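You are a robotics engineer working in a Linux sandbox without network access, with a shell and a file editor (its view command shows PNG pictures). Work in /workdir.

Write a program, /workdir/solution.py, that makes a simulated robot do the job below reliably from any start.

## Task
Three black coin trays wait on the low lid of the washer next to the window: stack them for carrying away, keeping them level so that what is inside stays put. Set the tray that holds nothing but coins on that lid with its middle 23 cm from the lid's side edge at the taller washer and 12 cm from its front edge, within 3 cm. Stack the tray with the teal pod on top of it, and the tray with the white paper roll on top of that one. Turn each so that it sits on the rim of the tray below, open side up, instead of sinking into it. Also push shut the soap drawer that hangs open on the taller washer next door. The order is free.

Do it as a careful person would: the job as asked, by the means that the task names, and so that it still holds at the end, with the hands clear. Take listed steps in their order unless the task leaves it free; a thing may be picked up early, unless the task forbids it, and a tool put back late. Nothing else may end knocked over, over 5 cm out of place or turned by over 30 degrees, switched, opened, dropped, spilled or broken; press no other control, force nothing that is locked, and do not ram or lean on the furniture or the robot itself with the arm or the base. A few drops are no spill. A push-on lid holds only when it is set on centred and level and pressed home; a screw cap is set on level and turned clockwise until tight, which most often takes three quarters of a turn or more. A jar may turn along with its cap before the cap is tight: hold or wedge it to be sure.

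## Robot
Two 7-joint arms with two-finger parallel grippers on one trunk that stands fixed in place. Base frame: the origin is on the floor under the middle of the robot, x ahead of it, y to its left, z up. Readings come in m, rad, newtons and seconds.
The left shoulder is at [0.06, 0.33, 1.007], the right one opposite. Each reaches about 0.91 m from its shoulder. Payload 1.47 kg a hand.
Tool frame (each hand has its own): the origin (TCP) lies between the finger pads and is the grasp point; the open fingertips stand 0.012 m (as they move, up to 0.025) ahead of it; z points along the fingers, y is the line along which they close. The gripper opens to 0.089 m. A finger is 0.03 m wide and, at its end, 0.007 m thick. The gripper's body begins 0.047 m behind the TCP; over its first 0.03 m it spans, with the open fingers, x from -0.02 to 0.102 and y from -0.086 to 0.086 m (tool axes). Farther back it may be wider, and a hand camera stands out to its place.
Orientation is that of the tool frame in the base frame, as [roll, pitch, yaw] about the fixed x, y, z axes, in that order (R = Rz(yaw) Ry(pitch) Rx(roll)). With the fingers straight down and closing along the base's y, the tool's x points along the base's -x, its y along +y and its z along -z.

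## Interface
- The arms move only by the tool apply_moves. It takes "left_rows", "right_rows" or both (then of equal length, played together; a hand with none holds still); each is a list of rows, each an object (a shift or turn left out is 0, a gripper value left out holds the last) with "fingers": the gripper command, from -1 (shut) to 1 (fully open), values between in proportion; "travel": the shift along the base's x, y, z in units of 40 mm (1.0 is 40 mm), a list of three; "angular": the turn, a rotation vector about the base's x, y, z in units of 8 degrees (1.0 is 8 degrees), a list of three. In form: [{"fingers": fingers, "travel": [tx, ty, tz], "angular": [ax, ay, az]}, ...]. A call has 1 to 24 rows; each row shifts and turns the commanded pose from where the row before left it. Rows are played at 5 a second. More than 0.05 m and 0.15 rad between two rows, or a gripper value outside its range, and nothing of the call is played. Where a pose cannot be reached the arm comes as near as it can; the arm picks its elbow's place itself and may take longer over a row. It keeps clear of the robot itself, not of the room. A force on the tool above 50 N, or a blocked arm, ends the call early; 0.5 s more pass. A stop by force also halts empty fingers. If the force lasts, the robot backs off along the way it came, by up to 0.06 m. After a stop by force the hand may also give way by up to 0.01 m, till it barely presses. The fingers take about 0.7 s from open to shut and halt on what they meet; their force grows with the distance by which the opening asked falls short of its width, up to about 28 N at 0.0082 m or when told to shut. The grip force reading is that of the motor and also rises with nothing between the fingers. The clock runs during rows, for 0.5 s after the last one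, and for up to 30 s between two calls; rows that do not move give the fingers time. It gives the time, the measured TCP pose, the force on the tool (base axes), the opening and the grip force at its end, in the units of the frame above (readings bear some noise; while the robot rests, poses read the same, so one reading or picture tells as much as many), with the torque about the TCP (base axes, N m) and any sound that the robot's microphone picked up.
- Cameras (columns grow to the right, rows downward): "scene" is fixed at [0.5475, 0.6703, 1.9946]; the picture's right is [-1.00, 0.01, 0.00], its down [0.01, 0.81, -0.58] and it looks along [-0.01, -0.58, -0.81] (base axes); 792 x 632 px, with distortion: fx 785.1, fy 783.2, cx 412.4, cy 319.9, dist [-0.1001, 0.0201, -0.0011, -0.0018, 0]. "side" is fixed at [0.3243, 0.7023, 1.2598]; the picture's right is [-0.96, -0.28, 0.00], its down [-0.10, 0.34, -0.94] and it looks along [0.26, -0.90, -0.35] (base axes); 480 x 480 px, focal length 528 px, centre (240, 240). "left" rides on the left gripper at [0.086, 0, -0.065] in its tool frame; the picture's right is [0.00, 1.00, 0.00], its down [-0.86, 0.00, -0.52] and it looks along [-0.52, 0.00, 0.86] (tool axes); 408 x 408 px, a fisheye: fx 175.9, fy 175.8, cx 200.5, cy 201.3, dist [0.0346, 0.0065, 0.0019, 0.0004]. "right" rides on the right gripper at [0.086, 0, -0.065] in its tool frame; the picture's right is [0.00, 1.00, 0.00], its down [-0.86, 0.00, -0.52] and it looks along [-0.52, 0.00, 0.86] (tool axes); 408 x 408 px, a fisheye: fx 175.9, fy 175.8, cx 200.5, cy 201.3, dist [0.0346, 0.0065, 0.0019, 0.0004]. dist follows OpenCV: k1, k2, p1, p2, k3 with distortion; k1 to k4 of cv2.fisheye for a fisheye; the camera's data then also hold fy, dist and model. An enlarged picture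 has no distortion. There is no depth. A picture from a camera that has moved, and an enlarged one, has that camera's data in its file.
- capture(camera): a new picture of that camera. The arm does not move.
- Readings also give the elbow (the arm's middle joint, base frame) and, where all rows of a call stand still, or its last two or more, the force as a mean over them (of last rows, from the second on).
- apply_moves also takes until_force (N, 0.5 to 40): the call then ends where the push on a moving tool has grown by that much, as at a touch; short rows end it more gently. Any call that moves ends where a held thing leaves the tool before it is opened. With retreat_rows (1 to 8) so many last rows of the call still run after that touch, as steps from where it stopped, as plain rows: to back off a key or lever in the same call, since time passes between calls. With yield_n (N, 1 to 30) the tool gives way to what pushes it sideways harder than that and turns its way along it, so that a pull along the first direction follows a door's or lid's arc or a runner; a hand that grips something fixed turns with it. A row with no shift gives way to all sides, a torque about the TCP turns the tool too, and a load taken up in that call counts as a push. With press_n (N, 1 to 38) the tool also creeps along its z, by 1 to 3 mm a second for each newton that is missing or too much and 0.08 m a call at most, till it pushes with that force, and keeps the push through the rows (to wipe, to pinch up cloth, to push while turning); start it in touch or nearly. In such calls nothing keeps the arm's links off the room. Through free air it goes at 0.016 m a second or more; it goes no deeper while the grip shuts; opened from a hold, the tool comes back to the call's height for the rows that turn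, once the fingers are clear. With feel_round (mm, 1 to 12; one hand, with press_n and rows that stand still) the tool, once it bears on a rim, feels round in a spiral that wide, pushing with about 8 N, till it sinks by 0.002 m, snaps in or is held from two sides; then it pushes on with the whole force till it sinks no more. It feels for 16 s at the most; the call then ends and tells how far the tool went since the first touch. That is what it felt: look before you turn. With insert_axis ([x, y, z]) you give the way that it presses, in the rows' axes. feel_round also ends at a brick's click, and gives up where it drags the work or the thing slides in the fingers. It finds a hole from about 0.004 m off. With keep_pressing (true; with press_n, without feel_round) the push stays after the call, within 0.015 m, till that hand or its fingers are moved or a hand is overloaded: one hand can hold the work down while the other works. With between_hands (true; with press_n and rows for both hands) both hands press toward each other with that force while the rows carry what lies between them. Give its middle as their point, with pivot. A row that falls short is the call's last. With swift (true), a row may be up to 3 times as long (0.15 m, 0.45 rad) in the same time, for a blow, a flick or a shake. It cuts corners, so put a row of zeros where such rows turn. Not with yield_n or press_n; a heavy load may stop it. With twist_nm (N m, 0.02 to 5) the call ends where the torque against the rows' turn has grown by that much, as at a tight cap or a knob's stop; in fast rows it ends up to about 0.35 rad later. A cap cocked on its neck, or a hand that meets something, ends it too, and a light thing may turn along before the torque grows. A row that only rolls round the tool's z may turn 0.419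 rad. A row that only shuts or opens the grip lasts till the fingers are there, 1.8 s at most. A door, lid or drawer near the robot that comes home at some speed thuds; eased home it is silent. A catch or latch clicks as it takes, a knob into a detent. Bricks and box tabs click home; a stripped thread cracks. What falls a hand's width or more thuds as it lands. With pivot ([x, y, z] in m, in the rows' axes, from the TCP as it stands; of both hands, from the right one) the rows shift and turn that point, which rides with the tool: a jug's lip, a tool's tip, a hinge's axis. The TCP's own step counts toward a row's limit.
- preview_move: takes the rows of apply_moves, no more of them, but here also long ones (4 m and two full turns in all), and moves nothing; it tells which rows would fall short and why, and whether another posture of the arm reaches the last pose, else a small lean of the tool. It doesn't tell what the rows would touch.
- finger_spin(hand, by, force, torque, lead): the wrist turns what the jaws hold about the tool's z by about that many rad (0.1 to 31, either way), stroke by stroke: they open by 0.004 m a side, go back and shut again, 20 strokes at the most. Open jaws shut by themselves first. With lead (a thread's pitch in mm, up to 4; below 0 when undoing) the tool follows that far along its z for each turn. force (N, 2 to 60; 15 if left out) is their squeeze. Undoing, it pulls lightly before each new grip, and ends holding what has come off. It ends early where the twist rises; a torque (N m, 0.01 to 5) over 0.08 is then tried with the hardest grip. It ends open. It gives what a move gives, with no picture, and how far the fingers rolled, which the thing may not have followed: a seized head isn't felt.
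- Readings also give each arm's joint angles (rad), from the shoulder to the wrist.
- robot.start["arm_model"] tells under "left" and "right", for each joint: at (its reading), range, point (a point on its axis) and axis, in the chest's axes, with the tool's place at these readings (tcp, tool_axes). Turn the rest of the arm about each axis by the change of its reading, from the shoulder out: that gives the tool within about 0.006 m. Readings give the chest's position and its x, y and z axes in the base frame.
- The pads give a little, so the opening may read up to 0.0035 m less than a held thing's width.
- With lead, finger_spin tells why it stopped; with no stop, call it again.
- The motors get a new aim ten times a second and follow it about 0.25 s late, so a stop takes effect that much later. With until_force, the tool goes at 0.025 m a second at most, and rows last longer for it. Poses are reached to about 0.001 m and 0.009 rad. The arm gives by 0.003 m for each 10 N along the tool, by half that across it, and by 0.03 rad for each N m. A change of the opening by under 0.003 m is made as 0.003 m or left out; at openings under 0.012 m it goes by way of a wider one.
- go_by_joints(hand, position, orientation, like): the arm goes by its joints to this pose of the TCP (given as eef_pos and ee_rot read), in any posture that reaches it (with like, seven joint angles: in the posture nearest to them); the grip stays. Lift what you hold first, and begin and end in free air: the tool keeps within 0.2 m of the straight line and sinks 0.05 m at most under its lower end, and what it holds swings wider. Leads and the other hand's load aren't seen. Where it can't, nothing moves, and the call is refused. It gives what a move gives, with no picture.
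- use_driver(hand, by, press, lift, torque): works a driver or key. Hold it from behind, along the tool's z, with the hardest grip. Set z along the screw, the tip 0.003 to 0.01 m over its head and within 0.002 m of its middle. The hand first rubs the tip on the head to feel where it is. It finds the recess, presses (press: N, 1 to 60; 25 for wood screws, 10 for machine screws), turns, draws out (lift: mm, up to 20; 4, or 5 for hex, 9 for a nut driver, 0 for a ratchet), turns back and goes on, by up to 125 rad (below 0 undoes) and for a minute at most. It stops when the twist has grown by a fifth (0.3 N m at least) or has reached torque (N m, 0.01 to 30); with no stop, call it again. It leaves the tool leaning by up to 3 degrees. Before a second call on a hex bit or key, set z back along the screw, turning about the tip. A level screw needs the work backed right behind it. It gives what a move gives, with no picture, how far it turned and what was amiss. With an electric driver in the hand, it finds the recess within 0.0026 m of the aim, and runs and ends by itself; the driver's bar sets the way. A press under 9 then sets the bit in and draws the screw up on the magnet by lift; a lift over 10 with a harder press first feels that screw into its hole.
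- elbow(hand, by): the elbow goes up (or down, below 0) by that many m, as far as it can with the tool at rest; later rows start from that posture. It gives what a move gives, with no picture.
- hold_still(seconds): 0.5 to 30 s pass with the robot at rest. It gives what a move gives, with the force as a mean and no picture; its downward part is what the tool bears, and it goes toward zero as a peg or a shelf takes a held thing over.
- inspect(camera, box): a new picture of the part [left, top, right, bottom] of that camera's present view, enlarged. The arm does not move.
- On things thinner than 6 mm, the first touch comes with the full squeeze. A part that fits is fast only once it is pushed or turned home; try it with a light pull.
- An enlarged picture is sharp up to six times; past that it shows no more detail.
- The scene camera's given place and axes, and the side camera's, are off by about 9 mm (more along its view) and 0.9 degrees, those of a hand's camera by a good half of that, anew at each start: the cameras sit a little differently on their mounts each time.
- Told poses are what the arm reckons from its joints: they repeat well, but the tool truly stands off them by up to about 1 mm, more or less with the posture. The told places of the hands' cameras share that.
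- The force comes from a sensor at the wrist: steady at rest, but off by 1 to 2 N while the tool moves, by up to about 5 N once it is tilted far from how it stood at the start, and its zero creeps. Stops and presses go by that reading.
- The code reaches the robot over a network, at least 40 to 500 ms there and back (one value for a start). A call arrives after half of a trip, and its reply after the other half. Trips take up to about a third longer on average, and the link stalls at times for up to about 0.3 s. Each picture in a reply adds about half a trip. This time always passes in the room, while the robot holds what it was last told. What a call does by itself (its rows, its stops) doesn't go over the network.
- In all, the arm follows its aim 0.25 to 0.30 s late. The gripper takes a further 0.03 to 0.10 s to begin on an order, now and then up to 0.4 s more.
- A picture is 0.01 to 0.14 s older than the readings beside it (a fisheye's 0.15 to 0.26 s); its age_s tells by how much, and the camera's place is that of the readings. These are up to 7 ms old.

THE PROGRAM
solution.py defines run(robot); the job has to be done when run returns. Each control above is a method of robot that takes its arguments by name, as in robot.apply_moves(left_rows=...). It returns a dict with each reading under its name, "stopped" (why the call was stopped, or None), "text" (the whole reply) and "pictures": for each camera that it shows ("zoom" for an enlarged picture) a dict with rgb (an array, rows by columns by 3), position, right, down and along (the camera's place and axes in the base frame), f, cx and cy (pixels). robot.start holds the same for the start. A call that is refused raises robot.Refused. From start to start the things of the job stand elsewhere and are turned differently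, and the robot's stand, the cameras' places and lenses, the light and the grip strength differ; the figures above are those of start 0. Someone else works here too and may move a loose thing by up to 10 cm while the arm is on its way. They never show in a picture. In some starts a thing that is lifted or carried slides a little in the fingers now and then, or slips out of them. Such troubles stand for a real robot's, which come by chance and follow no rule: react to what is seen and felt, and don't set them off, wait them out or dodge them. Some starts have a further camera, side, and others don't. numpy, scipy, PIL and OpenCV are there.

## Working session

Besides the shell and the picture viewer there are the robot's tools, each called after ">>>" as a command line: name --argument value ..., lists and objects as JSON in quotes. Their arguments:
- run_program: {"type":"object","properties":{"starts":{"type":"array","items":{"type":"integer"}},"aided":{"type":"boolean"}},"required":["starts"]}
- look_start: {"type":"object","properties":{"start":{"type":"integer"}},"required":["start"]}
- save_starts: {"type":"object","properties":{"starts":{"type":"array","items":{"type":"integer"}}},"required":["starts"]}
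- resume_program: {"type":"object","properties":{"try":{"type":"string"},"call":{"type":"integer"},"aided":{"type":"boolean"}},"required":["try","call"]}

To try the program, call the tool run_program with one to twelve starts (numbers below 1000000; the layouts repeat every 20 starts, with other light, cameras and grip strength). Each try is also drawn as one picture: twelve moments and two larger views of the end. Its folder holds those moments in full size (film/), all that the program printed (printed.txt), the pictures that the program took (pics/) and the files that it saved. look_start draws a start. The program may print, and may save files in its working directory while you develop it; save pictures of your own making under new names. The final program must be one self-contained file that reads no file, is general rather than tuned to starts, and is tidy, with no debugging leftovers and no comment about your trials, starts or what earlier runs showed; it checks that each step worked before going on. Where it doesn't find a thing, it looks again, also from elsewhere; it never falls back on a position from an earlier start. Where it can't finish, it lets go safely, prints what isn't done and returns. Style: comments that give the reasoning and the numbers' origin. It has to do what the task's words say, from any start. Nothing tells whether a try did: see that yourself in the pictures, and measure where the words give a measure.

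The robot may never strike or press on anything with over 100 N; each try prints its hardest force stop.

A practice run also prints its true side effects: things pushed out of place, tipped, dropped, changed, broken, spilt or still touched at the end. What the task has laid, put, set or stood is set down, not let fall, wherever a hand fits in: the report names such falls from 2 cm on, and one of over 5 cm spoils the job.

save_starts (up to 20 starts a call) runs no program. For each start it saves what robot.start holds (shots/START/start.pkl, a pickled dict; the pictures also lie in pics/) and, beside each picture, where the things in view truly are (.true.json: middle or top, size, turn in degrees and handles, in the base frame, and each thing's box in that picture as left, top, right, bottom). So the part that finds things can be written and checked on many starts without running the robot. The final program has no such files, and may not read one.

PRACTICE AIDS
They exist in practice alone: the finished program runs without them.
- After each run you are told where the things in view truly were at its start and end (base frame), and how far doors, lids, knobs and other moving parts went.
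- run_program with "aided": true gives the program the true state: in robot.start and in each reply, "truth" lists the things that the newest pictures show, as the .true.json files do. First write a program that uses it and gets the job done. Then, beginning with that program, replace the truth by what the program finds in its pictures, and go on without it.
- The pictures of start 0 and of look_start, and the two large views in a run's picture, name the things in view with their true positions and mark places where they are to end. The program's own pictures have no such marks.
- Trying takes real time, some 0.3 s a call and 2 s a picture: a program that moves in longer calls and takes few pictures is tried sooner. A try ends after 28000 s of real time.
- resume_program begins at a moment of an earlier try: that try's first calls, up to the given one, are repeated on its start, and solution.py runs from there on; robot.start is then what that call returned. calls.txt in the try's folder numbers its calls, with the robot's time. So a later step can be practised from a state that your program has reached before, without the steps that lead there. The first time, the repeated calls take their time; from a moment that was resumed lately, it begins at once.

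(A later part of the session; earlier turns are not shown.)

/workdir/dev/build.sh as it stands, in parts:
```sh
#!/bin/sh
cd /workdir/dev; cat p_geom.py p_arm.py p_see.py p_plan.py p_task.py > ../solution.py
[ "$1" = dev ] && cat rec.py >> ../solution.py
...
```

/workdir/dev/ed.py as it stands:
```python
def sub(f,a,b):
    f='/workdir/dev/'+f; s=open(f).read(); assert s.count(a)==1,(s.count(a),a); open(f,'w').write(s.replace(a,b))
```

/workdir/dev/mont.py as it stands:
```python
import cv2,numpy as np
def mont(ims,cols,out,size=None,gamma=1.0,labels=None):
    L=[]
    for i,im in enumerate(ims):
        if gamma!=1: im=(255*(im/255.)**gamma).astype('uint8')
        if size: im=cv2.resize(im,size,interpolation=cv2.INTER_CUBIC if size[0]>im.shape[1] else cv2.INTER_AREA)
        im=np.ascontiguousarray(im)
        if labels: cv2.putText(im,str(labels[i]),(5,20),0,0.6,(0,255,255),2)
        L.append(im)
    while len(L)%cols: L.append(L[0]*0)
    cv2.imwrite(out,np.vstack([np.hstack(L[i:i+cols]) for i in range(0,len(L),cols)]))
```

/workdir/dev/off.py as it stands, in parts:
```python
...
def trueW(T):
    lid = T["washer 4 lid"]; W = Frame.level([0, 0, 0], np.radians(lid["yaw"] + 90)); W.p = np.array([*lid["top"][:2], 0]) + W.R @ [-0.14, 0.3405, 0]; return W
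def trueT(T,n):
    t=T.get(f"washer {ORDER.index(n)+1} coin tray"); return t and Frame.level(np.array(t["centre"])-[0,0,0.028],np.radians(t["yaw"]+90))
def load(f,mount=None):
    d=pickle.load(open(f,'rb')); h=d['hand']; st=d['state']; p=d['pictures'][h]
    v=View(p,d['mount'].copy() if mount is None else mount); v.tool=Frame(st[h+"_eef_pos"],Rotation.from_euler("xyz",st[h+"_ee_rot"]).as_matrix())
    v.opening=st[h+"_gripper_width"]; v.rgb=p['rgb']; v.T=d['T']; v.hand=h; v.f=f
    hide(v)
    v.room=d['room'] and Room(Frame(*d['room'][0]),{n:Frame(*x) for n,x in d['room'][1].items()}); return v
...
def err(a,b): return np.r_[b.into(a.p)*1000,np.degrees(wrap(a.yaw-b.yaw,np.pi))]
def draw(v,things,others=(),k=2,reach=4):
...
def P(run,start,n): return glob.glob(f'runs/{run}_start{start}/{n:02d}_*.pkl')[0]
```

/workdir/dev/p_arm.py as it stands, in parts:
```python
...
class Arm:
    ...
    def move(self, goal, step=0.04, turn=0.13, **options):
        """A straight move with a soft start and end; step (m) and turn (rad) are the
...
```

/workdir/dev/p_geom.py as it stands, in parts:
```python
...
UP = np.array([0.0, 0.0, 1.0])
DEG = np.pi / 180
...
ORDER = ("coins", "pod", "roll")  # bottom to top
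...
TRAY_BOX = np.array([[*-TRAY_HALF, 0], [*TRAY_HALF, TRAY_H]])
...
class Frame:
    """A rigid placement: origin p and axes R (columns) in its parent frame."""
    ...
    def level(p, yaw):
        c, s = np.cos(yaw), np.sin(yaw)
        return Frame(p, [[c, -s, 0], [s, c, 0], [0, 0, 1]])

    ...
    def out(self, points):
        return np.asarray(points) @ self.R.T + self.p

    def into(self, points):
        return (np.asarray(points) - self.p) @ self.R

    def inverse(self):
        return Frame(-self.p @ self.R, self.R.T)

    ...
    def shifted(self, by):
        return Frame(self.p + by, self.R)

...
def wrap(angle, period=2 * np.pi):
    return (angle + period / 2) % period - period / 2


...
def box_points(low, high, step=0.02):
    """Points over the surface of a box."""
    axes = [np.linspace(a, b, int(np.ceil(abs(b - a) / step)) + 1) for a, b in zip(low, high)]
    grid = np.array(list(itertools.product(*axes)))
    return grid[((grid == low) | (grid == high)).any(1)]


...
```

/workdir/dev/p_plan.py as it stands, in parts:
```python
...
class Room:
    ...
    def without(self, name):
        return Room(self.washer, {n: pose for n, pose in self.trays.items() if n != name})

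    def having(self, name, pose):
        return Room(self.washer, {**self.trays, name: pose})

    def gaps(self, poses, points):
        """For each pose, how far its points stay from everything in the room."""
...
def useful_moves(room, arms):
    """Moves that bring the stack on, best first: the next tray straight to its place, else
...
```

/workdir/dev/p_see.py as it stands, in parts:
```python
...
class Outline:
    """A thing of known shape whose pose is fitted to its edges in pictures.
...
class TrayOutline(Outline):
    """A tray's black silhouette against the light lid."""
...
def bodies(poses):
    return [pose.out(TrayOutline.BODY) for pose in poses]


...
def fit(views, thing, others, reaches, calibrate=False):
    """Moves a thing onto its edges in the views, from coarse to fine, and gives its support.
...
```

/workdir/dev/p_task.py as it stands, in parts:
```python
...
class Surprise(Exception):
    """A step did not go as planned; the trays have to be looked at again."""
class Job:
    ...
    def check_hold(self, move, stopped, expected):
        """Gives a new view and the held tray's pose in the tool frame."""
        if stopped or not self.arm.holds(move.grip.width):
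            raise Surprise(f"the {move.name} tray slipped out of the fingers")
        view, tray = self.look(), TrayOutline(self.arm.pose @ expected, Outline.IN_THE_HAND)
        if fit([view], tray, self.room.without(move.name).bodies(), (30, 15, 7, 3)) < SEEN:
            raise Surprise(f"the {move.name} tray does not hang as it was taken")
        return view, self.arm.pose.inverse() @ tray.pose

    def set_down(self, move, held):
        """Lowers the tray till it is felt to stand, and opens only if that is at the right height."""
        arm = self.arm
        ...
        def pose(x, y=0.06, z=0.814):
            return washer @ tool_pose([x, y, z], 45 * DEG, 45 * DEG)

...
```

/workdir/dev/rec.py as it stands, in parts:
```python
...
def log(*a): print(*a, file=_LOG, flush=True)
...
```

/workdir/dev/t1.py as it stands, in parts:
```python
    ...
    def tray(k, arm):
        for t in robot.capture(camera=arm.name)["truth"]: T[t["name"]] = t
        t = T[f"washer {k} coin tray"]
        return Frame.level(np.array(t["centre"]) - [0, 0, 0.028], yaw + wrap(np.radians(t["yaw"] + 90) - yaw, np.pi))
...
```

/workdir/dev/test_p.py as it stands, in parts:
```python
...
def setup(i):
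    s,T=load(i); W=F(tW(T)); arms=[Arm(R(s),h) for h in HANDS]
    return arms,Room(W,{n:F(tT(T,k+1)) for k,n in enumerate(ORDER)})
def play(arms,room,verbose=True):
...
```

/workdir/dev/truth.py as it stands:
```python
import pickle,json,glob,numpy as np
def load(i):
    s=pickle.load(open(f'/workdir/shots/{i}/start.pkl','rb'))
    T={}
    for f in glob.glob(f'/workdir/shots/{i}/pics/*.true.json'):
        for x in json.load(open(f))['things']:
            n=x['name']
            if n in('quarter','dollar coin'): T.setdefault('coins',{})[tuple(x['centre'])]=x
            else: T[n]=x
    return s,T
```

```bash
cd /workdir && for s in 123 130; do echo == $s; sed -n '/DRAWER/,$p' runs/011_start$s/log.txt | grep -v -E "PIC|preview" | cut -c1-210 | awk '/^MOVE/{c++} {print}' | grep -v -E "^  #.* n(3|[0-9]+) f W.* w0.088" | head -120; done
```

```text
== 123
DRAWER ok
  #27 t74 r n3 f W[-0.2106 -0.05    0.9996] F[-0.5, 0.5, -0.1] w0.0257  
  #28 t78 r n12 f W[ 0.0929 -0.1115  1.0174] F[-0.4, 0.4, -0.2] w0.0257  
STANDS sup [1.0] coins err [-0.8  1.6  0. ] 0.7 tilt 0.0/0
MOVE coins right [  0. -36.  52.] h0 l35 -> [ 0.12  -0.23   0.905] -20 cost 3.8
  #30 t81 r n5 f W[ 0.1135 -0.1121  1.0014] F[-0.5, 0.2, -0.2] w0.0257  
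  #31 t84 r n8 f6 W[ 0.1133 -0.1119  0.9571] F[-0.4, 0.3, 0.0] w0.0257  
STANDS sup [1.0] coins err [-1.2  0.2  0. ] 0.8 tilt 0.0/0
  #33 t87 r n3 f W[ 0.1134 -0.1118  0.9571] F[-0.4, 0.5, 0.1] w0.0027  
  #34 t89 r n5 f W[ 0.1137 -0.112   0.9747] F[-0.5, 0.2, -1.3] w0.0027  
HELD sup [1.0] coins err [-1.2  0.9 -1. ] 0.1 tilt 0.5/0 [0.0017 0.0061]
STRAY 0
  #36 t93 r n12 f W[ 0.1072 -0.2647  0.9769] F[-0.4, 0.2, -1.0] w0.0032  
HELD sup [1.0] coins err [-0.5  1.3 -2.6] 0.9 tilt 0.2/0 [0.0014 0.0068]
  #38 t96 r n5 f6 W[ 0.1063 -0.2666  0.9695] F[-0.2, 0.3, -1.0] w0.0032  
  #39 t100 r n17 f3 W[ 0.1061 -0.266   0.957 ] F[0.0, 0.8, 0.6] w0.0032 stopped in row 16 (right hand): the force on the tool changed by as mu 
  #40 t102 r n3 f W[ 0.1061 -0.266   0.9571] F[-0.4, 0.4, -0.1] w0.0259  
  #41 t104 r n5 f W[ 0.1059 -0.2662  1.0068] F[-0.4, 0.4, -0.2] w0.0259  
  #42 t106 r n5 f W[ 0.0894 -0.2576  1.0172] F[-0.3, 0.2, -0.1] w0.0259  
STANDS sup [1.0] coins err [-0.9  2.7  0. ] 1.2 tilt 0.0/0
STANDS sup [1.0] pod err [0.4 1.8 0. ] 0.4 tilt 0.0/0
MOVE pod right [ 0.  0. 38.] h0 l25 -> [ 0.119 -0.229  0.961] 71 cost 0.6
  #49 t118 r n9 f6 W[ 0.1304 -0.3493  0.9428] F[-0.3, 0.3, 0.0] w0.0883  
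STANDS sup [1.0] pod err [-0.9  1.2  0. ] 0.7 tilt 0.0/0
  #51 t121 r n3 f W[ 0.1305 -0.3493  0.9427] F[-0.1, 0.3, 0.2] w0.0759  
  #52 t124 r n10 f W[ 0.1306 -0.3495  1.0335] F[-0.3, 0.4, -1.4] w0.0759  
HELD sup [1.0] pod err [-0.9  1.1 -1.7] 0.2 tilt 0.4/0 [0.0019 0.0075]
STRAY 0
  #54 t129 r n16 f W[ 0.1215 -0.2283  1.0343] F[-0.4, 0.4, -1.2] w0.0759  
HELD sup [1.0] pod err [-0.4  0.2 -0.6] -0.1 tilt 0.2/1 [0.0015 0.0038]
  #56 t132 r n7 f6 W[ 0.1195 -0.2283  1.0092] F[-0.3, 0.4, -1.1] w0.0759  
  #57 t136 r n17 f3 W[ 0.1191 -0.2282  0.9992] F[-0.2, 0.5, 0.7] w0.0759 stopped in row 15 (right hand): the force on the tool changed by as mu 
STANDS sup [1.0] pod err [0.6 1.1 0. ] 0.4 tilt 0.0/0
STANDS sup [1.0] roll err [-0.1  1.5  0. ] 0.4 tilt 0.0/0
MOVE roll right [ 0.  0. 38.] h0 l35 -> [ 0.118 -0.228  1.017] -19 cost 0.3
  #68 t158 r n8 f6 W[ 0.1292 -0.5001  0.9437] F[-0.4, 0.5, -0.1] w0.0888  
STANDS sup [1.0] roll err [-1.  1.  0.] 0.6 tilt 0.0/0
  #70 t160 r n3 f W[ 0.1293 -0.4998  0.9441] F[-0.5, 0.7, 0.1] w0.0759  
  #71 t163 r n14 f W[ 0.1293 -0.4996  1.0646] F[-0.2, 0.4, -0.5] w0.0041 stopped in row 10 (right hand): the held thing left the tool; the comm 
!! check_hold Surprise('the roll tray slipped out of the fingers') sup []
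  #72 t165 r n3 f W[ 0.1293 -0.4996  1.0646] F[-0.2, 0.7, -0.4] w0.0  
  #73 t167 r n5 f W[ 0.1289 -0.4994  1.1148] F[-0.5, 0.6, -0.4] w0.0  
!! make_a_move Surprise('the roll tray slipped out of the fingers') sup []
  #74 t170 r n9 f W[-0.0195 -0.4705  1.1398] F[-0.4, 0.4, -0.2] w0.0  
  #76 t174 r n9 f W[-0.0202 -0.3001  1.14  ] F[-0.3, 0.5, -0.1] w0.0  
  #78 t177 r n9 f W[-0.0195 -0.1299  1.14  ] F[-0.5, 0.5, -0.2] w0.0  
TRAYS True sup [0.96, 0.95, 0.95, 0.58, 0.36, 0.12, 0.22, 0.91, 0.49, 0.23, 0.53, 0.21, 0.38, 0.24, 0.22, 0.0, 0.31] ['pod err [2.9 2.  0. ] 0.5 tilt 0.0/0', 'coins err [-1.8  5.   0. ] 1.3 tilt 0.0/0', 'roll e
STANDS sup [1.0] roll err [0.3 1.2 0. ] 0.7 tilt 0.0/0
MOVE roll right [ 0.  0. 38.] h0 l35 -> [ 0.118 -0.226  1.017] -19 cost 0.3
  #85 t192 r n8 f6 W[ 0.1312 -0.5005  0.9437] F[-0.5, 0.8, -0.1] w0.0883  
STANDS sup [1.0] roll err [-0.8  1.   0. ] 0.8 tilt 0.0/0
  #87 t195 r n3 f W[ 0.1312 -0.5005  0.9438] F[-0.1, 0.7, 1.7] w0.0759  
  #88 t198 r n14 f W[ 0.1312 -0.4999  1.0683] F[-0.6, 0.7, -0.6] w0.0227 stopped in row 10 (right hand): the held thing left the tool; the comm 
!! check_hold Surprise('the roll tray slipped out of the fingers') sup []
  #89 t199 r n3 f W[ 0.1312 -0.4998  1.0683] F[-0.4, 0.7, -0.5] w0.0  
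  #90 t201 r n5 f W[ 0.131  -0.5002  1.1186] F[-0.3, 0.6, -0.6] w0.0  
!! make_a_move Surprise('the roll tray slipped out of the fingers') sup []
  #91 t204 r n9 f W[-0.0195 -0.4694  1.1396] F[-0.3, 0.4, -0.3] w0.0  
  #93 t208 r n9 f W[-0.0202 -0.2998  1.1407] F[-0.4, 0.5, -0.3] w0.0  
  #95 t211 r n9 f W[-0.0205 -0.1308  1.1398] F[-0.4, 0.6, -0.3] w0.0  
TRAYS True sup [0.89, 0.98, 0.62, 0.98, 0.29, 0.15, 0.22, 0.88, 0.23, 0.48, 0.42, 0.11, 0.37, 0.24, 0.22, 0.03, 0.28] ['roll err [0.6 2.8 0. ] -0.1 tilt 0.0/0', 'pod err [3. 2. 0.] 0.3 tilt 0.0/0', 'coins err [
STANDS sup [1.0] roll err [0.4 1.2 0. ] 0.1 tilt 0.0/0
MOVE roll right [ 0.  0. 38.] h0 l35 -> [ 0.118 -0.226  1.017] -19 cost 0.3
  #102 t226 r n9 f6 W[ 0.1352 -0.4968  0.9431] F[-0.5, 0.6, -0.3] w0.0888  
STANDS sup [1.0] roll err [-0.8  0.6  0. ] 0.4 tilt 0.0/0
  #104 t228 r n3 f W[ 0.1352 -0.4967  0.9435] F[-0.5, 0.5, -0.1] w0.0759  
  #105 t232 r n14 f W[ 0.1353 -0.4966  1.0895] F[-0.3, 0.5, -2.2] w0.0759  
HELD sup [1.0] roll err [-1.1  0.2 -1.7] 0.1 tilt 0.2/0 [0.0022 0.0157]
STRAY 0
  #107 t237 r n18 f W[ 0.1178 -0.2274  1.0922] F[-0.4, 0.4, -2.2] w0.0759  
HELD sup [1.0] roll err [-1.2  0.7 -0.5] 0.8 tilt 0.8/0 [0.0019 0.0173]
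  #109 t241 r n7 f6 W[ 0.1191 -0.2262  1.0656] F[-0.4, 0.6, -1.9] w0.0759  
  #110 t245 r n17 f3 W[ 0.1186 -0.2264  1.0559] F[-0.3, 0.2, -0.4] w0.0759 stopped in row 15 (right hand): the force on the tool changed by as mu 
STANDS sup [1.0] roll err [-1.   0.9  0. ] 0.5 tilt 0.0/0
TRAYS True sup [0.98, 0.61, 0.36, 0.13, 0.15, 0.04, 0.26, 0.04, 0.51, 0.2, 0.27, 0.98, 0.03, 0.17, 0.32, 0.38] ['roll err [-2.   1.9  0. ] -0.1 tilt 0.0/0', 'pod err [3.9 3.  0. ] -0.3 tilt 0.0/0', 'coins err [
== 130
DRAWER ok
  #28 t76 r n3 f W[-0.2101 -0.0496  0.9997] F[-0.1, 0.3, 0.4] w0.0257  
  #29 t80 r n12 f W[ 0.1068 -0.0797  1.0133] F[0.0, 0.2, 0.1] w0.0257  
STANDS sup [1.0] coins err [0.1 1.5 0. ] 0.5 tilt 0.0/0
MOVE coins right [  0. -36.  48.] h0 l25 -> [ 0.12  -0.23   0.905] 0 cost 2.4
  #31 t82 r n5 f W[ 0.1274 -0.0808  0.9989] F[-0.1, -0.2, 0.4] w0.0257  
  #32 t86 r n9 f6 W[ 0.1278 -0.0817  0.9521] F[0.3, 0.2, 0.2] w0.0257  
STANDS sup [1.0] coins err [0.8 0.6 0. ] 0.9 tilt 0.0/0
  #34 t89 r n3 f W[ 0.1278 -0.0817  0.9521] F[0.3, 0.3, 0.2] w0.0028  
  #35 t91 r n5 f W[ 0.1276 -0.0814  0.9701] F[0.1, 0.2, -0.7] w0.0031  
HELD sup [0.91] coins err [-0.8  0.9 13.4] 0.6 tilt 1.4/0 [0.0145 0.0301]
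  #37 t93 r n3 f W[ 0.1276 -0.0814  0.9701] F[-0.2, 0.2, -0.6] w0.0031  
  #38 t97 r n12 f3 W[ 0.1283 -0.0812  0.9523] F[-0.3, -0.1, 0.2] w0.0028 stopped in row 12 (right hand): the force on the tool changed by as mu 
  #39 t98 r n3 f W[ 0.1283 -0.0812  0.9523] F[0.0, 0.0, 0.4] w0.0161  
  #40 t100 r n5 f W[ 0.1277 -0.0811  1.0023] F[0.1, 0.3, 0.0] w0.0161  
!! make_a_move Surprise('the coins tray slid in the fingers') sup []
  #41 t103 r n9 f W[-0.0203 -0.1301  1.1398] F[0.1, 0.3, 0.4] w0.0161  
  #43 t107 r n9 f W[-0.02   -0.3003  1.1405] F[-0.2, 0.1, 0.2] w0.0161  
  #45 t111 r n9 f W[-0.0194 -0.4696  1.1393] F[0.3, 0.3, 0.0] w0.0161  
TRAYS True sup [1.0, 1.0, 0.97, 1.0, 0.97, 1.0, 0.36, 0.11, 0.26, 0.18, 0.45, 0.26, 0.62, 0.5, 0.11, 0.0, 0.5, 0.14] ['pod err [0.8 2.5 0. ] 0.5 tilt 0.0/0', 'roll err [1.8 2.5 0. ] 0.5 tilt 0.0/0', 'coins err 
  #48 t115 r n3 f W[-0.0194 -0.4695  1.1393] F[0.3, -0.1, 0.3] w0.026  
  #49 t120 r n15 f W[ 0.1066 -0.0785  1.0135] F[0.1, 0.0, 0.4] w0.026  
STANDS sup [1.0] coins err [0.8 1.8 0. ] 0.4 tilt 0.0/0
MOVE coins right [  0. -36.  48.] h0 l25 -> [ 0.12  -0.23   0.905] 0 cost 2.4
  #51 t122 r n5 f W[ 0.1285 -0.08    0.9984] F[-0.1, 0.1, 0.4] w0.026  
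  #52 t126 r n9 f6 W[ 0.1281 -0.0804  0.9526] F[0.3, 0.2, 0.0] w0.026  
STANDS sup [1.0] coins err [1.3 0.7 0. ] 0.6 tilt 0.0/0
  #54 t128 r n3 f W[ 0.1282 -0.0805  0.9527] F[0.5, -0.1, 0.2] w0.0031  
  #55 t130 r n5 f W[ 0.1284 -0.0801  0.9699] F[0.1, 0.4, -0.9] w0.0031  
HELD sup [0.95] coins err [-0.8  1.1 12.8] 0.4 tilt 1.0/1 [0.0143 0.0261]
  #57 t133 r n3 f W[ 0.1284 -0.0802  0.9708] F[0.3, 0.1, -0.6] w0.0031  
  #58 t136 r n12 f3 W[ 0.1285 -0.0804  0.9529] F[-0.1, 0.1, 0.3] w0.0028 stopped in row 12 (right hand): the force on the tool changed by as mu 
  #59 t138 r n3 f W[ 0.1285 -0.0803  0.9529] F[0.1, 0.2, 0.0] w0.0161  
  #60 t140 r n5 f W[ 0.128  -0.0806  1.0029] F[0.1, 0.2, 0.1] w0.0161  
!! make_a_move Surprise('the coins tray slid in the fingers') sup []
  #61 t143 r n9 f W[-0.02   -0.1299  1.1397] F[0.1, 0.3, 0.3] w0.0161  
  #63 t147 r n9 f W[-0.0203 -0.2994  1.1401] F[-0.1, 0.4, 0.3] w0.0161  
  #65 t150 r n9 f W[-0.0197 -0.4704  1.14  ] F[0.1, -0.2, 0.0] w0.0161  
TRAYS True sup [1.0, 1.0, 0.98, 1.0, 0.98, 1.0, 0.36, 0.07, 0.2, 0.19, 0.48, 0.5, 0.5, 0.48, 0.64, 0.0, 0.44, 0.25] ['pod err [1.  2.8 0. ] 0.3 tilt 0.0/0', 'roll err [1.8 2.6 0. ] 0.4 tilt 0.0/0', 'coins err [
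  #68 t155 r n3 f W[-0.0196 -0.4702  1.14  ] F[0.3, 0.2, -0.1] w0.026  
  #69 t159 r n15 f W[ 0.1058 -0.0777  1.0137] F[0.0, 0.2, 0.3] w0.026  
STANDS sup [1.0] coins err [1.4 1.7 0. ] 0.2 tilt 0.0/0
MOVE coins right [  0. -36.  48.] h0 l25 -> [ 0.12  -0.23   0.905] 0 cost 2.4
  #71 t162 r n5 f W[ 0.1287 -0.0791  0.998 ] F[-0.1, 0.4, 0.0] w0.026  
  #72 t166 r n9 f6 W[ 0.1287 -0.0794  0.9522] F[0.1, -0.1, 0.4] w0.026  
STANDS sup [0.95] coins err [1.8 0.7 0. ] 0.5 tilt 0.0/0
  #74 t168 r n3 f W[ 0.1287 -0.0793  0.9523] F[0.2, 0.3, 0.3] w0.0028  
  #75 t170 r n5 f W[ 0.1287 -0.0788  0.9703] F[-0.2, 0.1, -0.9] w0.0031  
HELD sup [1.0] coins err [ 0.2  1.3 10.5] 1.0 tilt 0.6/0 [0.0113 0.0187]
  #77 t173 r n3 f W[ 0.1287 -0.0788  0.9702] F[0.0, 0.2, -0.7] w0.0031  
  #78 t176 r n12 f3 W[ 0.1287 -0.079   0.9524] F[-0.2, 0.0, 0.6] w0.0028 stopped in row 12 (right hand): the force on the tool changed by as mu 
  #79 t178 r n3 f W[ 0.1287 -0.079   0.9524] F[0.1, -0.1, 0.3] w0.0161  
  #80 t180 r n5 f W[ 0.1287 -0.0793  1.0024] F[0.1, 0.3, 0.2] w0.0161  
!! make_a_move Surprise('the coins tray slid in the fingers') sup []
  #81 t183 r n9 f W[-0.0203 -0.1301  1.1398] F[0.0, 0.5, 0.3] w0.0161  
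  #83 t186 r n9 f W[-0.0198 -0.2995  1.14  ] F[-0.1, 0.2, 0.3] w0.0161  
  #85 t190 r n9 f W[-0.0203 -0.4708  1.1397] F[0.1, 0.3, 0.0] w0.0161  
TRAYS True sup [1.0, 1.0, 0.97, 1.0, 0.97, 1.0, 0.36, 0.12, 0.22, 0.49, 0.27, 0.33, 0.58, 0.47, 0.57, 0.03, 0.43, 0.19] ['pod err [1. 3. 0.] 0.2 tilt 0.0/0', 'roll err [1.9 2.7 0. ] 0.4 tilt 0.0/0', 'coins err 
  #88 t195 r n3 f W[-0.0203 -0.4706  1.1397] F[0.4, 0.1, 0.2] w0.026  
  #89 t199 r n15 f W[ 0.1077 -0.0757  1.0133] F[0.0, 0.0, 0.0] w0.026  
STANDS sup [1.0] coins err [1.  1.7 0. ] 0.7 tilt 0.0/0
MOVE coins right [  0. -36.  48.] h0 l25 -> [ 0.12  -0.23   0.905] 0 cost 2.4
  #91 t202 r n5 f W[ 0.1285 -0.0781  0.9973] F[-0.2, 0.1, 0.1] w0.026  
  #92 t205 r n8 f6 W[ 0.1288 -0.0785  0.9532] F[-0.4, 0.2, 0.2] w0.026  
STANDS sup [1.0] coins err [1.5 1.  0. ] 0.9 tilt 0.0/0
  #94 t208 r n3 f W[ 0.1288 -0.0785  0.9532] F[0.0, -0.2, 0.2] w0.0028  
  #95 t210 r n5 f W[ 0.1286 -0.0783  0.9711] F[-0.4, 0.0, -0.7] w0.0031  
HELD sup [1.0] coins err [0.2 0.5 9.1] 0.4 tilt 0.6/0 [0.0091 0.0178]
STRAY 0
  #97 t214 r n13 f W[ 0.1205 -0.2674  0.9615] F[-0.2, 0.4, -0.5] w0.0031  
HELD sup [1.0] coins err [ 0.1  1.6 -0.6] 0.6 tilt 0.8/1 [0.0089 0.014 ]
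  #99 t217 r n4 f6 W[ 0.1196 -0.2673  0.9636] F[0.0, 0.1, -0.7] w0.0031  
  #100 t221 r n17 f3 W[ 0.1196 -0.267   0.9525] F[-0.3, 0.1, 1.3] w0.0028 stopped in row 14 (right hand): the force on the tool changed by as mu 
  #101 t223 r n3 f W[ 0.1196 -0.267   0.9525] F[-0.1, 0.1, 0.3] w0.026  
  #102 t225 r n5 f W[ 0.1194 -0.2672  1.0029] F[-0.3, -0.1, 0.3] w0.026  
  #103 t227 r n5 f W[ 0.1001 -0.2663  1.0124] F[-0.2, -0.3, 0.5] w0.026  
STANDS sup [1.0] coins err [1.  1.7 0. ] 0.4 tilt 0.0/0
STANDS sup [1.0] pod err [0.8 2.1 0. ] 0.7 tilt 0.0/0
MOVE pod right [ 0.  0. 38.] h0 l25 -> [ 0.12  -0.23   0.961] -90 cost 0.4
  #110 t239 r n8 f6 W[ 0.1288 -0.3493  0.9434] F[0.0, 0.0, 0.3] w0.0887  
STANDS sup [1.0] pod err [1.2 1.4 0. ] 0.5 tilt 0.0/0
  #112 t241 r n3 f W[ 0.129  -0.349   0.9443] F[0.0, 0.1, 2.5] w0.076  
  #113 t244 r n10 f W[ 0.1288 -0.3493  1.0337] F[-0.1, -0.1, -0.7] w0.076  
HELD sup [1.0] pod err [ 1.6  1.  -0.1] 0.8 tilt 0.3/0 [0.002  0.0072]
STRAY 0
  #115 t250 r n20 f W[ 0.1195 -0.2301  1.0355] F[-0.3, 0.0, -1.8] w0.076  
HELD sup [1.0] pod err [0.2 0.6 1.4] 0.6 tilt 0.4/0 [0.001  0.0116]
  #117 t254 r n7 f6 W[ 0.1194 -0.2303  1.0099] F[-0.1, 0.0, -1.3] w0.076  
  #118 t257 r n17 f3 W[ 0.1201 -0.2299  1.0013] F[-0.1, -0.1, 0.3] w0.076 stopped in row 12 (right hand): the force on the tool changed by as mu 
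STANDS sup [1.0] pod err [0.1 1.4 0. ] 0.8 tilt 0.0/0
STANDS sup [1.0] roll err [1. 1. 0.] 0.5 tilt 0.0/0
MOVE roll right [ 0.  0. 38.] h0 l25 -> [ 0.121 -0.229  1.017] -1 cost 0.0
  #129 t279 r n8 f6 W[ 0.1275 -0.5004  0.9432] F[-0.2, 0.2, 0.6] w0.0887  
STANDS sup [1.0] roll err [1.1 0.5 0. ] 0.4 tilt 0.0/0
  #131 t282 r n3 f W[ 0.1277 -0.5003  0.9437] F[0.0, -0.1, 0.4] w0.076  
  #132 t286 r n14 f W[ 0.1273 -0.5009  1.0903] F[-0.2, 0.0, -1.6] w0.076  
HELD sup [1.0] roll err [1.5 0.8 0.6] -0.1 tilt 0.5/0 [0.0012 0.0105]
STRAY 0
  #134 t291 r n18 f W[ 0.1218 -0.2288  1.0901] F[-0.1, 0.3, -1.7] w0.076  
HELD sup [1.0] roll err [1.8 0.9 0.5] 0.9 tilt 0.3/0 [0.0003 0.0053]
  #136 t295 r n6 f6 W[ 0.1205 -0.23    1.0652] F[0.0, 0.0, -1.4] w0.076  
  #137 t298 r n17 f3 W[ 0.1214 -0.2298  1.0561] F[-0.1, -0.1, -0.5] w0.076 stopped in row 13 (right hand): the force on the tool changed by as mu 
STANDS sup [1.0] roll err [1.2 1.4 0. ] 0.1 tilt 0.0/0
TRAYS True sup [1.0, 0.12, 0.35, 0.13, 0.09, 0.11, 0.33, 0.64, 0.23, 0.15, 0.22, 1.0, 0.03, 0.28, 0.15, 0.42] ['roll err [0.  2.4 0. ] -0.1 tilt 0.0/0', 'pod err [-0.9  0.2  0. ] 0.7 tilt 0.0/0', 'coins err [-0
```

View /workdir/runs/011_start130/film.png

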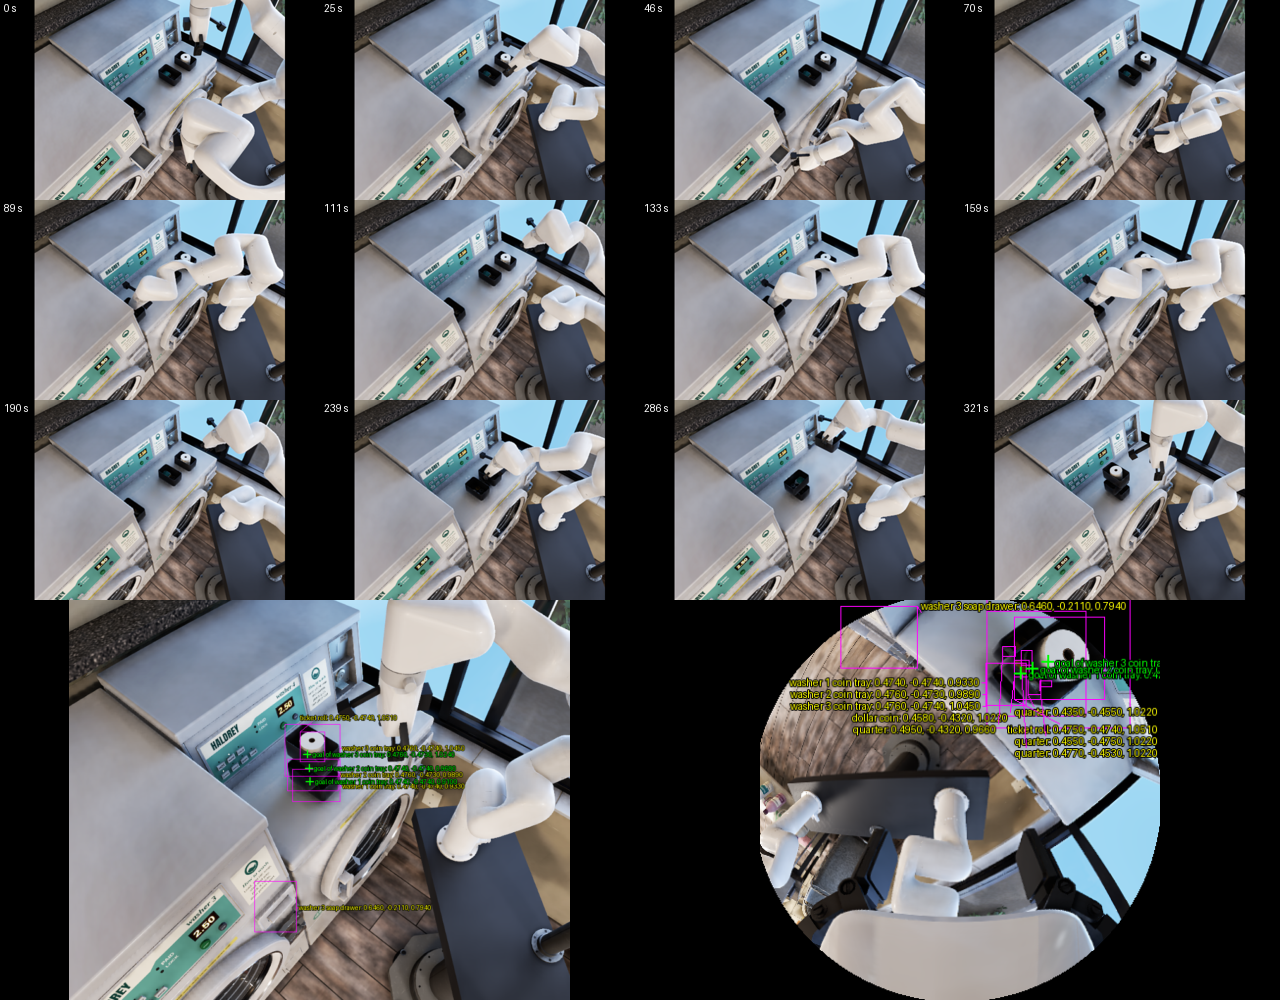

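```bash
cd /workdir && cat dev/off.py; ls runs/011_start130/*.pkl | head -12
```

```text
import sys,time,glob,pickle,re; sys.path.insert(0,'dev')
from mont import mont
exec(''.join(open(f'dev/{p}.py').read() for p in ('p_geom','p_arm','p_see','p_plan','p_task')))
def trueW(T):
    lid = T["washer 4 lid"]; W = Frame.level([0, 0, 0], np.radians(lid["yaw"] + 90)); W.p = np.array([*lid["top"][:2], 0]) + W.R @ [-0.14, 0.3405, 0]; return W
def trueT(T,n):
    t=T.get(f"washer {ORDER.index(n)+1} coin tray"); return t and Frame.level(np.array(t["centre"])-[0,0,0.028],np.radians(t["yaw"]+90))
def load(f,mount=None):
    d=pickle.load(open(f,'rb')); h=d['hand']; st=d['state']; p=d['pictures'][h]
    v=View(p,d['mount'].copy() if mount is None else mount); v.tool=Frame(st[h+"_eef_pos"],Rotation.from_euler("xyz",st[h+"_ee_rot"]).as_matrix())
    v.opening=st[h+"_gripper_width"]; v.rgb=p['rgb']; v.T=d['T']; v.hand=h; v.f=f
    hide(v)
    v.room=d['room'] and Room(Frame(*d['room'][0]),{n:Frame(*x) for n,x in d['room'][1].items()}); return v
def hide(v):
    f,r=hand_parts(v.opening); v.hidden=v.mask([v.tool.out(x) for x in f+r[:3]],4)
def err(a,b): return np.r_[b.into(a.p)*1000,np.degrees(wrap(a.yaw-b.yaw,np.pi))]
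def draw(v,things,others=(),k=2,reach=4):
    im=cv2.resize((255*(v.rgb[...,::-1]/255.)**0.7).astype('uint8'),None,fx=k,fy=k,interpolation=cv2.INTER_CUBIC); h=cv2.resize(v.hidden,None,fx=k,fy=k,interpolation=0)>0; im[h]=im[h]//2+np.uint8([0,0,40])
    for t in things:
        rest=[u.pose for u in things if u is not t and isinstance(u,TrayOutline)]
        p,d,f,n,_=t.edges(v,reach,v.mask([*others,*bodies(rest)],2)); u=v.project(t.pose.out(p))
        for a,b in zip(u,f):
            ok=np.linalg.norm(a-b)<1.5
            cv2.circle(im,tuple(np.int32(np.round(a*k+(k-1)/2))),2,(0,255,0) if ok else (0,0,255),-1)
            if not ok and not np.isnan(b[0]): cv2.circle(im,tuple(np.int32(np.round(b*k+(k-1)/2))),1,(0,255,255),-1)
    return im
def P(run,start,n): return glob.glob(f'runs/{run}_start{start}/{n:02d}_*.pkl')[0]
runs/011_start130/01_look_over_lid.pkl
runs/011_start130/02_look_over_lid.pkl
runs/011_start130/03_look_over_lid.pkl
runs/011_start130/04_make_a_move.pkl
runs/011_start130/05_grasp.pkl
runs/011_start130/06_check_hold.pkl
runs/011_start130/07_look_over_lid.pkl
runs/011_start130/08_look_over_lid.pkl
runs/011_start130/09_look_over_lid.pkl
runs/011_start130/10_make_a_move.pkl
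runs/011_start130/11_grasp.pkl
runs/011_start130/12_check_hold.pkl
```

```bash
cd /workdir && cat > dev/h1.py <<'E'
exec(open('dev/off.py').read())
ims=[]
for n in (5,6):
    v=load(P('011',130,n)); t=trueT(v.T,'coins')
    raw=cv2.resize((255*(v.rgb[...,::-1]/255.)**0.6).astype('uint8'),None,fx=2,fy=2,interpolation=cv2.INTER_CUBIC)
    if n==5:
        g=load(P('011',130,5)); tr=TrayOutline(g.room.trays['coins']); fit([g],tr,g.room.without('coins').bodies(),(14,7,3)); held0=g.tool.inverse()@tr.pose
        ims+=[draw(v,[tr])[:640,100:716]]
    else:
        tr=TrayOutline(v.tool@held0,Outline.IN_THE_HAND); ims+=[draw(v,[tr])[:640,100:716]]
        print(fit([v],tr,v.room.without('coins').bodies(),(30,15,7,3)),err(tr.pose,t)); ims+=[draw(v,[tr])[:640,100:716]]; ims+=[raw[:640,100:716]]
cv2.imwrite('dev/m0.png',np.vstack([np.hstack(ims[:2]),np.hstack(ims[2:])]))
E
python dev/h1.py
```

```text
0.9090909090909091 [-0.89198279  0.71355932 13.5775517   0.59090144]
```

View /workdir/dev/m0.png

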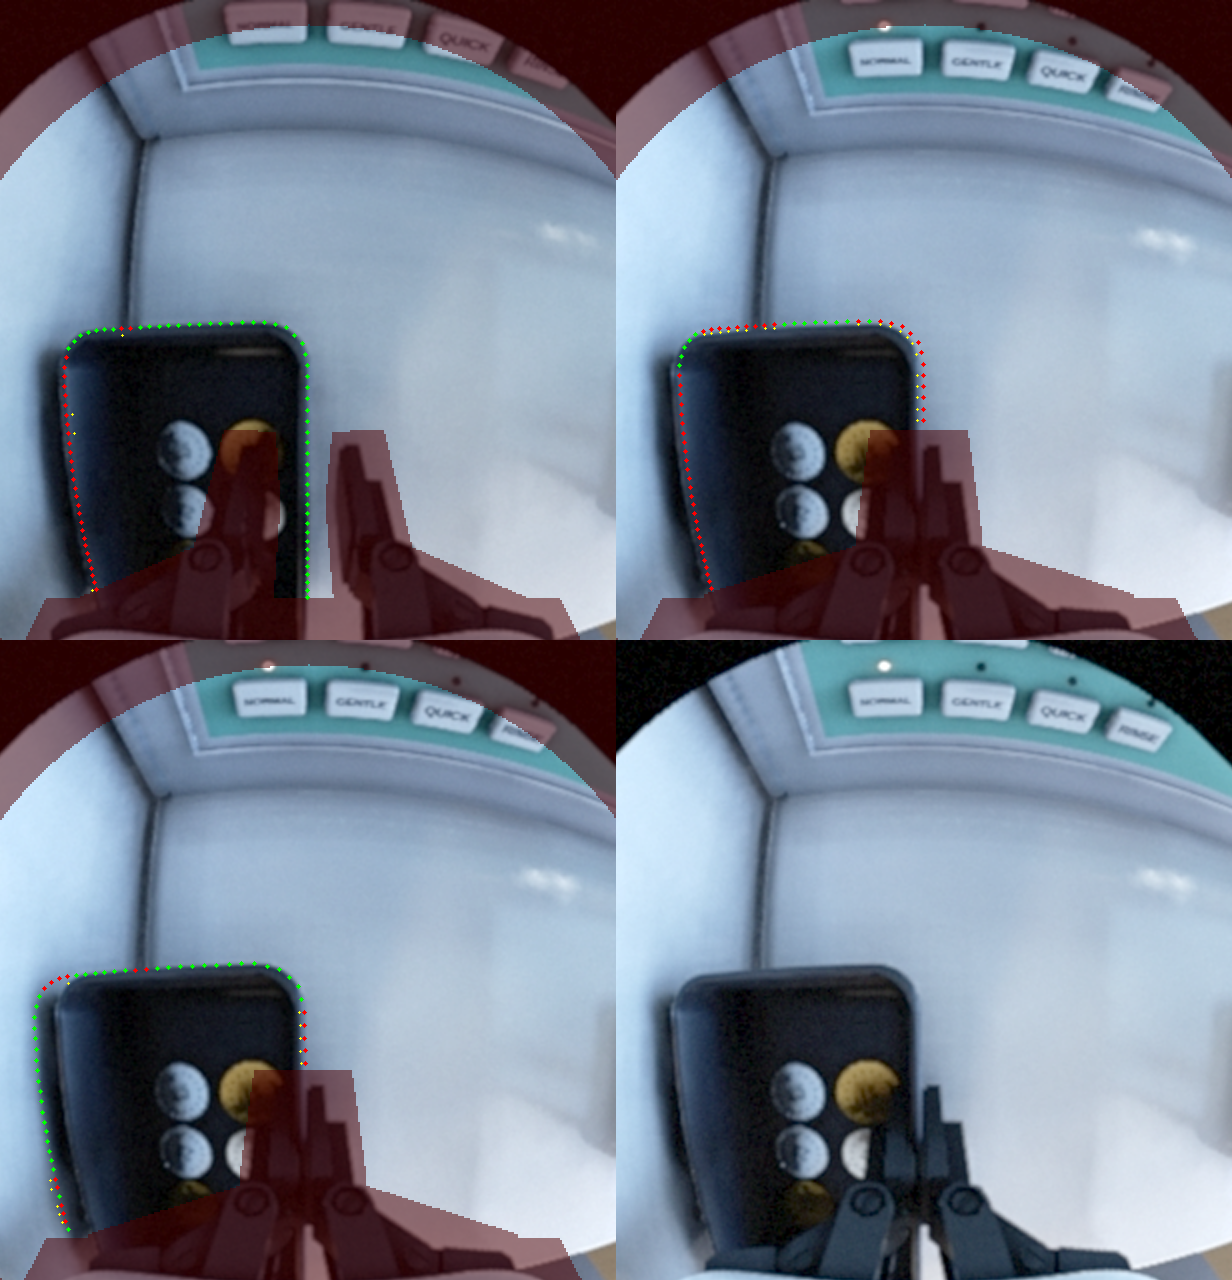

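```bash
cd /workdir && cat dev/ed.py; cat > dev/h2.py <<'E'
exec(open('dev/off.py').read())
import os,json
for d in sorted(glob.glob('runs/0[01][0189]_start*')):
    fs=sorted(glob.glob(d+'/*.pkl'))
    if not fs or not os.path.exists(d+'/log.txt'): continue
    s=int(d.split('start')[1]); 
    try: T=pickle.load(open(fs[2],'rb'))['T']
    except Exception as e: continue
    if not T: continue
    W=trueW(T); out=[]
    for n in ORDER:
        t=trueT(T,n); out.append((W.into(t.p)[:2].round(3).tolist(), round(np.degrees(wrap(t.yaw-W.yaw,np.pi)))))
    al=[l.strip()[3:90] for l in open(d+'/log.txt') if l.startswith('!! make')]
    print(d[5:],s%20,out,al)
E
python dev/h2.py | sort -k2,2n -s | cut -c1-220
```

```text
def sub(f,a,b):
    f='/workdir/dev/'+f; s=open(f).read(); assert s.count(a)==1,(s.count(a),a); open(f,'w').write(s.replace(a,b))
008_start100 0 [([0.118, -0.121], 0), ([0.13, -0.35], 0), ([0.13, -0.5], 0)] []
011_start120 0 [([0.118, -0.121], 0), ([0.13, -0.35], 0), ([0.13, -0.5], 0)] []
009_start101 1 [([0.141, -0.041], 0), ([0.13, -0.35], 0), ([0.13, -0.5], 0)] ["make_a_move Surprise('the coins tray is not between the fingers')", "make_a_move Surprise('the coins tray slid in the fingers')", "make_a_mov
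010_start101 1 [([0.141, -0.041], 0), ([0.13, -0.35], 0), ([0.13, -0.5], 0)] []
011_start121 1 [([0.141, -0.041], 0), ([0.13, -0.35], 0), ([0.13, -0.5], 0)] []
009_start102 2 [([0.129, -0.093], 0), ([0.13, -0.35], 0), ([0.13, -0.5], 0)] ["make_a_move Surprise('the pod tray slid in the fingers')"]
011_start122 2 [([0.129, -0.093], 0), ([0.13, -0.35], 0), ([0.13, -0.5], 0)] []
009_start103 3 [([0.112, -0.076], 0), ([0.13, -0.35], 0), ([0.13, -0.5], 0)] ["make_a_move Surprise('the coins tray is not where it was')"]
011_start123 3 [([0.112, -0.076], 0), ([0.13, -0.35], 0), ([0.13, -0.5], 0)] ["make_a_move Surprise('the roll tray slipped out of the fingers') sup []", "make_a_move Surprise('the roll tray slipped out of the fingers') s
009_start104 4 [([0.114, -0.109], 0), ([0.13, -0.35], 0), ([0.13, -0.5], 0)] ["make_a_move Surprise('the coins tray is not between the fingers')", "make_a_move Surprise('the pod tray is not between the fingers')", "make_
011_start124 4 [([0.115, -0.109], 0), ([0.131, -0.35], 0), ([0.131, -0.5], 0)] []
009_start105 5 [([0.141, -0.087], 0), ([0.13, -0.35], 0), ([0.13, -0.5], 0)] []
011_start125 5 [([0.141, -0.087], 0), ([0.13, -0.35], 0), ([0.13, -0.5], 0)] ["make_a_move Surprise('the roll tray slipped out of the fingers') sup []"]
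009_start106 6 [([0.112, -0.11], 0), ([0.13, -0.349], 0), ([0.13, -0.499], 0)] []
011_start126 6 [([0.112, -0.11], 0), ([0.13, -0.349], 0), ([0.13, -0.499], 0)] []
009_start107 7 [([0.142, -0.084], 0), ([0.13, -0.35], 0), ([0.13, -0.5], 0)] ["make_a_move Surprise('the pod tray slid in the fingers')", "make_a_move Surprise('the pod tray slid in the fingers')", "make_a_move Surprise(
010_start107 7 [([0.142, -0.084], 0), ([0.13, -0.35], 0), ([0.13, -0.5], 0)] []
011_start127 7 [([0.142, -0.084], 0), ([0.13, -0.35], 0), ([0.13, -0.5], 0)] []
009_start108 8 [([0.129, -0.073], 0), ([0.13, -0.35], 0), ([0.13, -0.5], 0)] ["make_a_move Surprise('the roll tray is not between the fingers')", "make_a_move Surprise('the roll tray slipped out of the fingers')"]
011_start128 8 [([0.129, -0.073], 0), ([0.13, -0.35], 0), ([0.13, -0.5], 0)] []
009_start109 9 [([0.144, -0.117], 0), ([0.13, -0.349], 0), ([0.13, -0.499], 0)] []
011_start129 9 [([0.145, -0.118], 0), ([0.13, -0.349], 0), ([0.13, -0.499], 0)] []
009_start110 10 [([0.127, -0.045], 0), ([0.13, -0.35], 0), ([0.13, -0.5], 0)] ["make_a_move Surprise('the coins tray is not between the fingers')", "make_a_move Surprise('the pod tray is not between the fingers')"]
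011_start130 10 [([0.127, -0.045], 0), ([0.13, -0.35], 0), ([0.13, -0.5], 0)] ["make_a_move Surprise('the coins tray slid in the fingers') sup []", "make_a_move Surprise('the coins tray slid in the fingers') sup []", "ma
010_start111 11 [([0.119, -0.065], 0), ([0.13, -0.35], 0), ([0.13, -0.5], 0)] []
011_start131 11 [([0.119, -0.065], 0), ([0.13, -0.35], 0), ([0.13, -0.5], 0)] []
009_start112 12 [([0.121, -0.104], 0), ([0.129, -0.35], 0), ([0.129, -0.5], 0)] ["make_a_move Surprise('the pod tray does not stand where it was set')"]
010_start113 13 [([0.125, -0.083], 0), ([0.13, -0.35], 0), ([0.13, -0.5], 0)] []
010_start114 14 [([0.113, -0.084], 0), ([0.13, -0.35], 0), ([0.13, -0.5], 0)] []
010_start115 15 [([0.121, -0.092], 0), ([0.129, -0.35], 0), ([0.129, -0.5], 0)] []
010_start116 16 [([0.111, -0.08], 0), ([0.13, -0.35], 0), ([0.13, -0.5], 0)] []
009_start117 17 [([0.136, -0.058], 0), ([0.13, -0.35], 0), ([0.13, -0.5], 0)] ["make_a_move Surprise('the pod tray is not between the fingers')", "make_a_move Surprise('the pod tray is not between the fingers')", "make_a
010_start118 18 [([0.113, -0.086], 0), ([0.13, -0.35], 0), ([0.13, -0.5], 0)] []
008_start119 19 [([0.149, -0.056], 0), ([0.13, -0.35], 0), ([0.13, -0.5], 0)] []
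```

```bash
cd /workdir && python - <<'E'
import sys; sys.path.insert(0,'dev')
from ed import sub
sub('p_task.py','''            raise Surprise(f"the {move.name} tray does not hang as it was taken")
        return view, self.arm.pose.inverse() @ tray.pose
''','''            raise Surprise(f"the {move.name} tray does not hang as it was taken")
        # It can't slide upward. If it seems so, its shadow on a wall makes it look larger.
        risen = tray.pose.p[2] - (self.arm.pose @ move.grip.tool.inverse()).p[2]
        return view, expected if risen > 0.005 else self.arm.pose.inverse() @ tray.pose
''')
E
cat dev/test_p.py
```

```text
import sys,time; sys.path.insert(0,'dev')
from truth import *
exec(''.join(open(f'dev/{p}.py').read() for p in ('p_geom','p_arm','p_see','p_plan','p_task')))
from test_s import trueW as tW,trueT as tT
def F(f): return Frame(f.p,f.R)
class R:
    def __init__(s,st): s.start=st
def gdesc(g): return f"{(g.tool.p*1000).round()} h{np.degrees(np.arctan2(g.tool.R[0,1],-g.tool.R[1,1])):.0f} l{np.degrees(np.arccos(-g.tool.R[2,2])):.0f}"
def setup(i):
    s,T=load(i); W=F(tW(T)); arms=[Arm(R(s),h) for h in HANDS]
    return arms,Room(W,{n:F(tT(T,k+1)) for k,n in enumerate(ORDER)})
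def play(arms,room,verbose=True):
    out=[]
    for n in range(8):
        if not room.unstacked(): return out
        m=next(useful_moves(room,arms),None)
        if m is None: return out+['STUCK']
        W=room.washer
        out.append(f"{m.name} {m.arm.name[0]} {gdesc(m.grip)} ->{W.into(m.goal.p)[:2].round(2)} {np.degrees(wrap(m.goal.yaw-W.yaw)):.0f} z{m.height-LID_Z:.3f}")
        room=room.having(m.name,m.goal)
    return out+['LOOP']
if __name__=='__main__':
    print(hover(tool_pose([0,0,0],0,0.5)).p)
    for n in ORDER: print(n,[gdesc(g) for g in grips(n) if g.tool.p[0]>=0 and g.tool.p[1]>=0 and g.tool.R[1,1]<0.5 and g.tool.R[0,1]>-0.5])
    for i in range(20):
        t=time.time(); print(i,' | '.join(play(*setup(i))),f'{time.time()-t:.1f}s')
```

```bash
cd /workdir && nproc && cat > dev/test_m.py <<'E'
exec(open('dev/test_p.py').read().split("if __name__")[0])
from multiprocessing import Pool
def one(k):
    rng=np.random.default_rng(k); i=k%20; arms,room=setup(i); W=room.washer
    stage=rng.integers(0,3)   # how many trays are already stacked
    for n in range(stage):
        m=next(useful_moves(room,arms)); room=room.having(m.name,m.goal)
    name=ORDER[rng.integers(stage,3)]
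    for _ in range(200):
        r=rng.uniform(0.04,0.10); a=rng.uniform(0,2*np.pi); p=room.trays[name]
        q=Frame.level(p.p+[r*np.cos(a),r*np.sin(a),0],p.yaw+rng.uniform(-30,30)*DEG)
        c=W.into(q.out(box_points(*TRAY_BOX)))
        if c[:,0].min()>0.005 and c[:,1].min()>-0.675 and room.without(name).gaps([q.shifted(UP*0.02)],box_points(*TRAY_BOX))[0]>0.008: break
    else: return None
    t=time.time(); o=play(arms,room.having(name,q)); t=time.time()-t
    return k,i,int(stage),name,W.into(q.p)[:2].round(3).tolist(),round(np.degrees(wrap(q.yaw-W.yaw,np.pi))),o,round(t,1)
if __name__=='__main__':
    with Pool(4) as p: res=[r for r in p.map(one,range(int(sys.argv[1]))) if r]
    bad=[r for r in res if r[6][-1] in('STUCK','LOOP')]
    print(len(res),'stuck',len(bad),'extra',sum(len(r[6])>3-r[2] for r in res if r not in bad),'maxtime',max(r[7] for r in res))
    for r in bad: print(r[:6],len(r[6]),r[6][-1],r[7])
    pickle.dump(res,open('dev/test_m.pkl','wb'))
E
sed -i '1i import pickle' dev/test_m.py; time OMP_NUM_THREADS=1 python dev/test_m.py 240
```

```text
2
240 stuck 0 extra 8 maxtime 3.7
real	1m23.815s
user	2m44.606s
sys	0m0.711s
```

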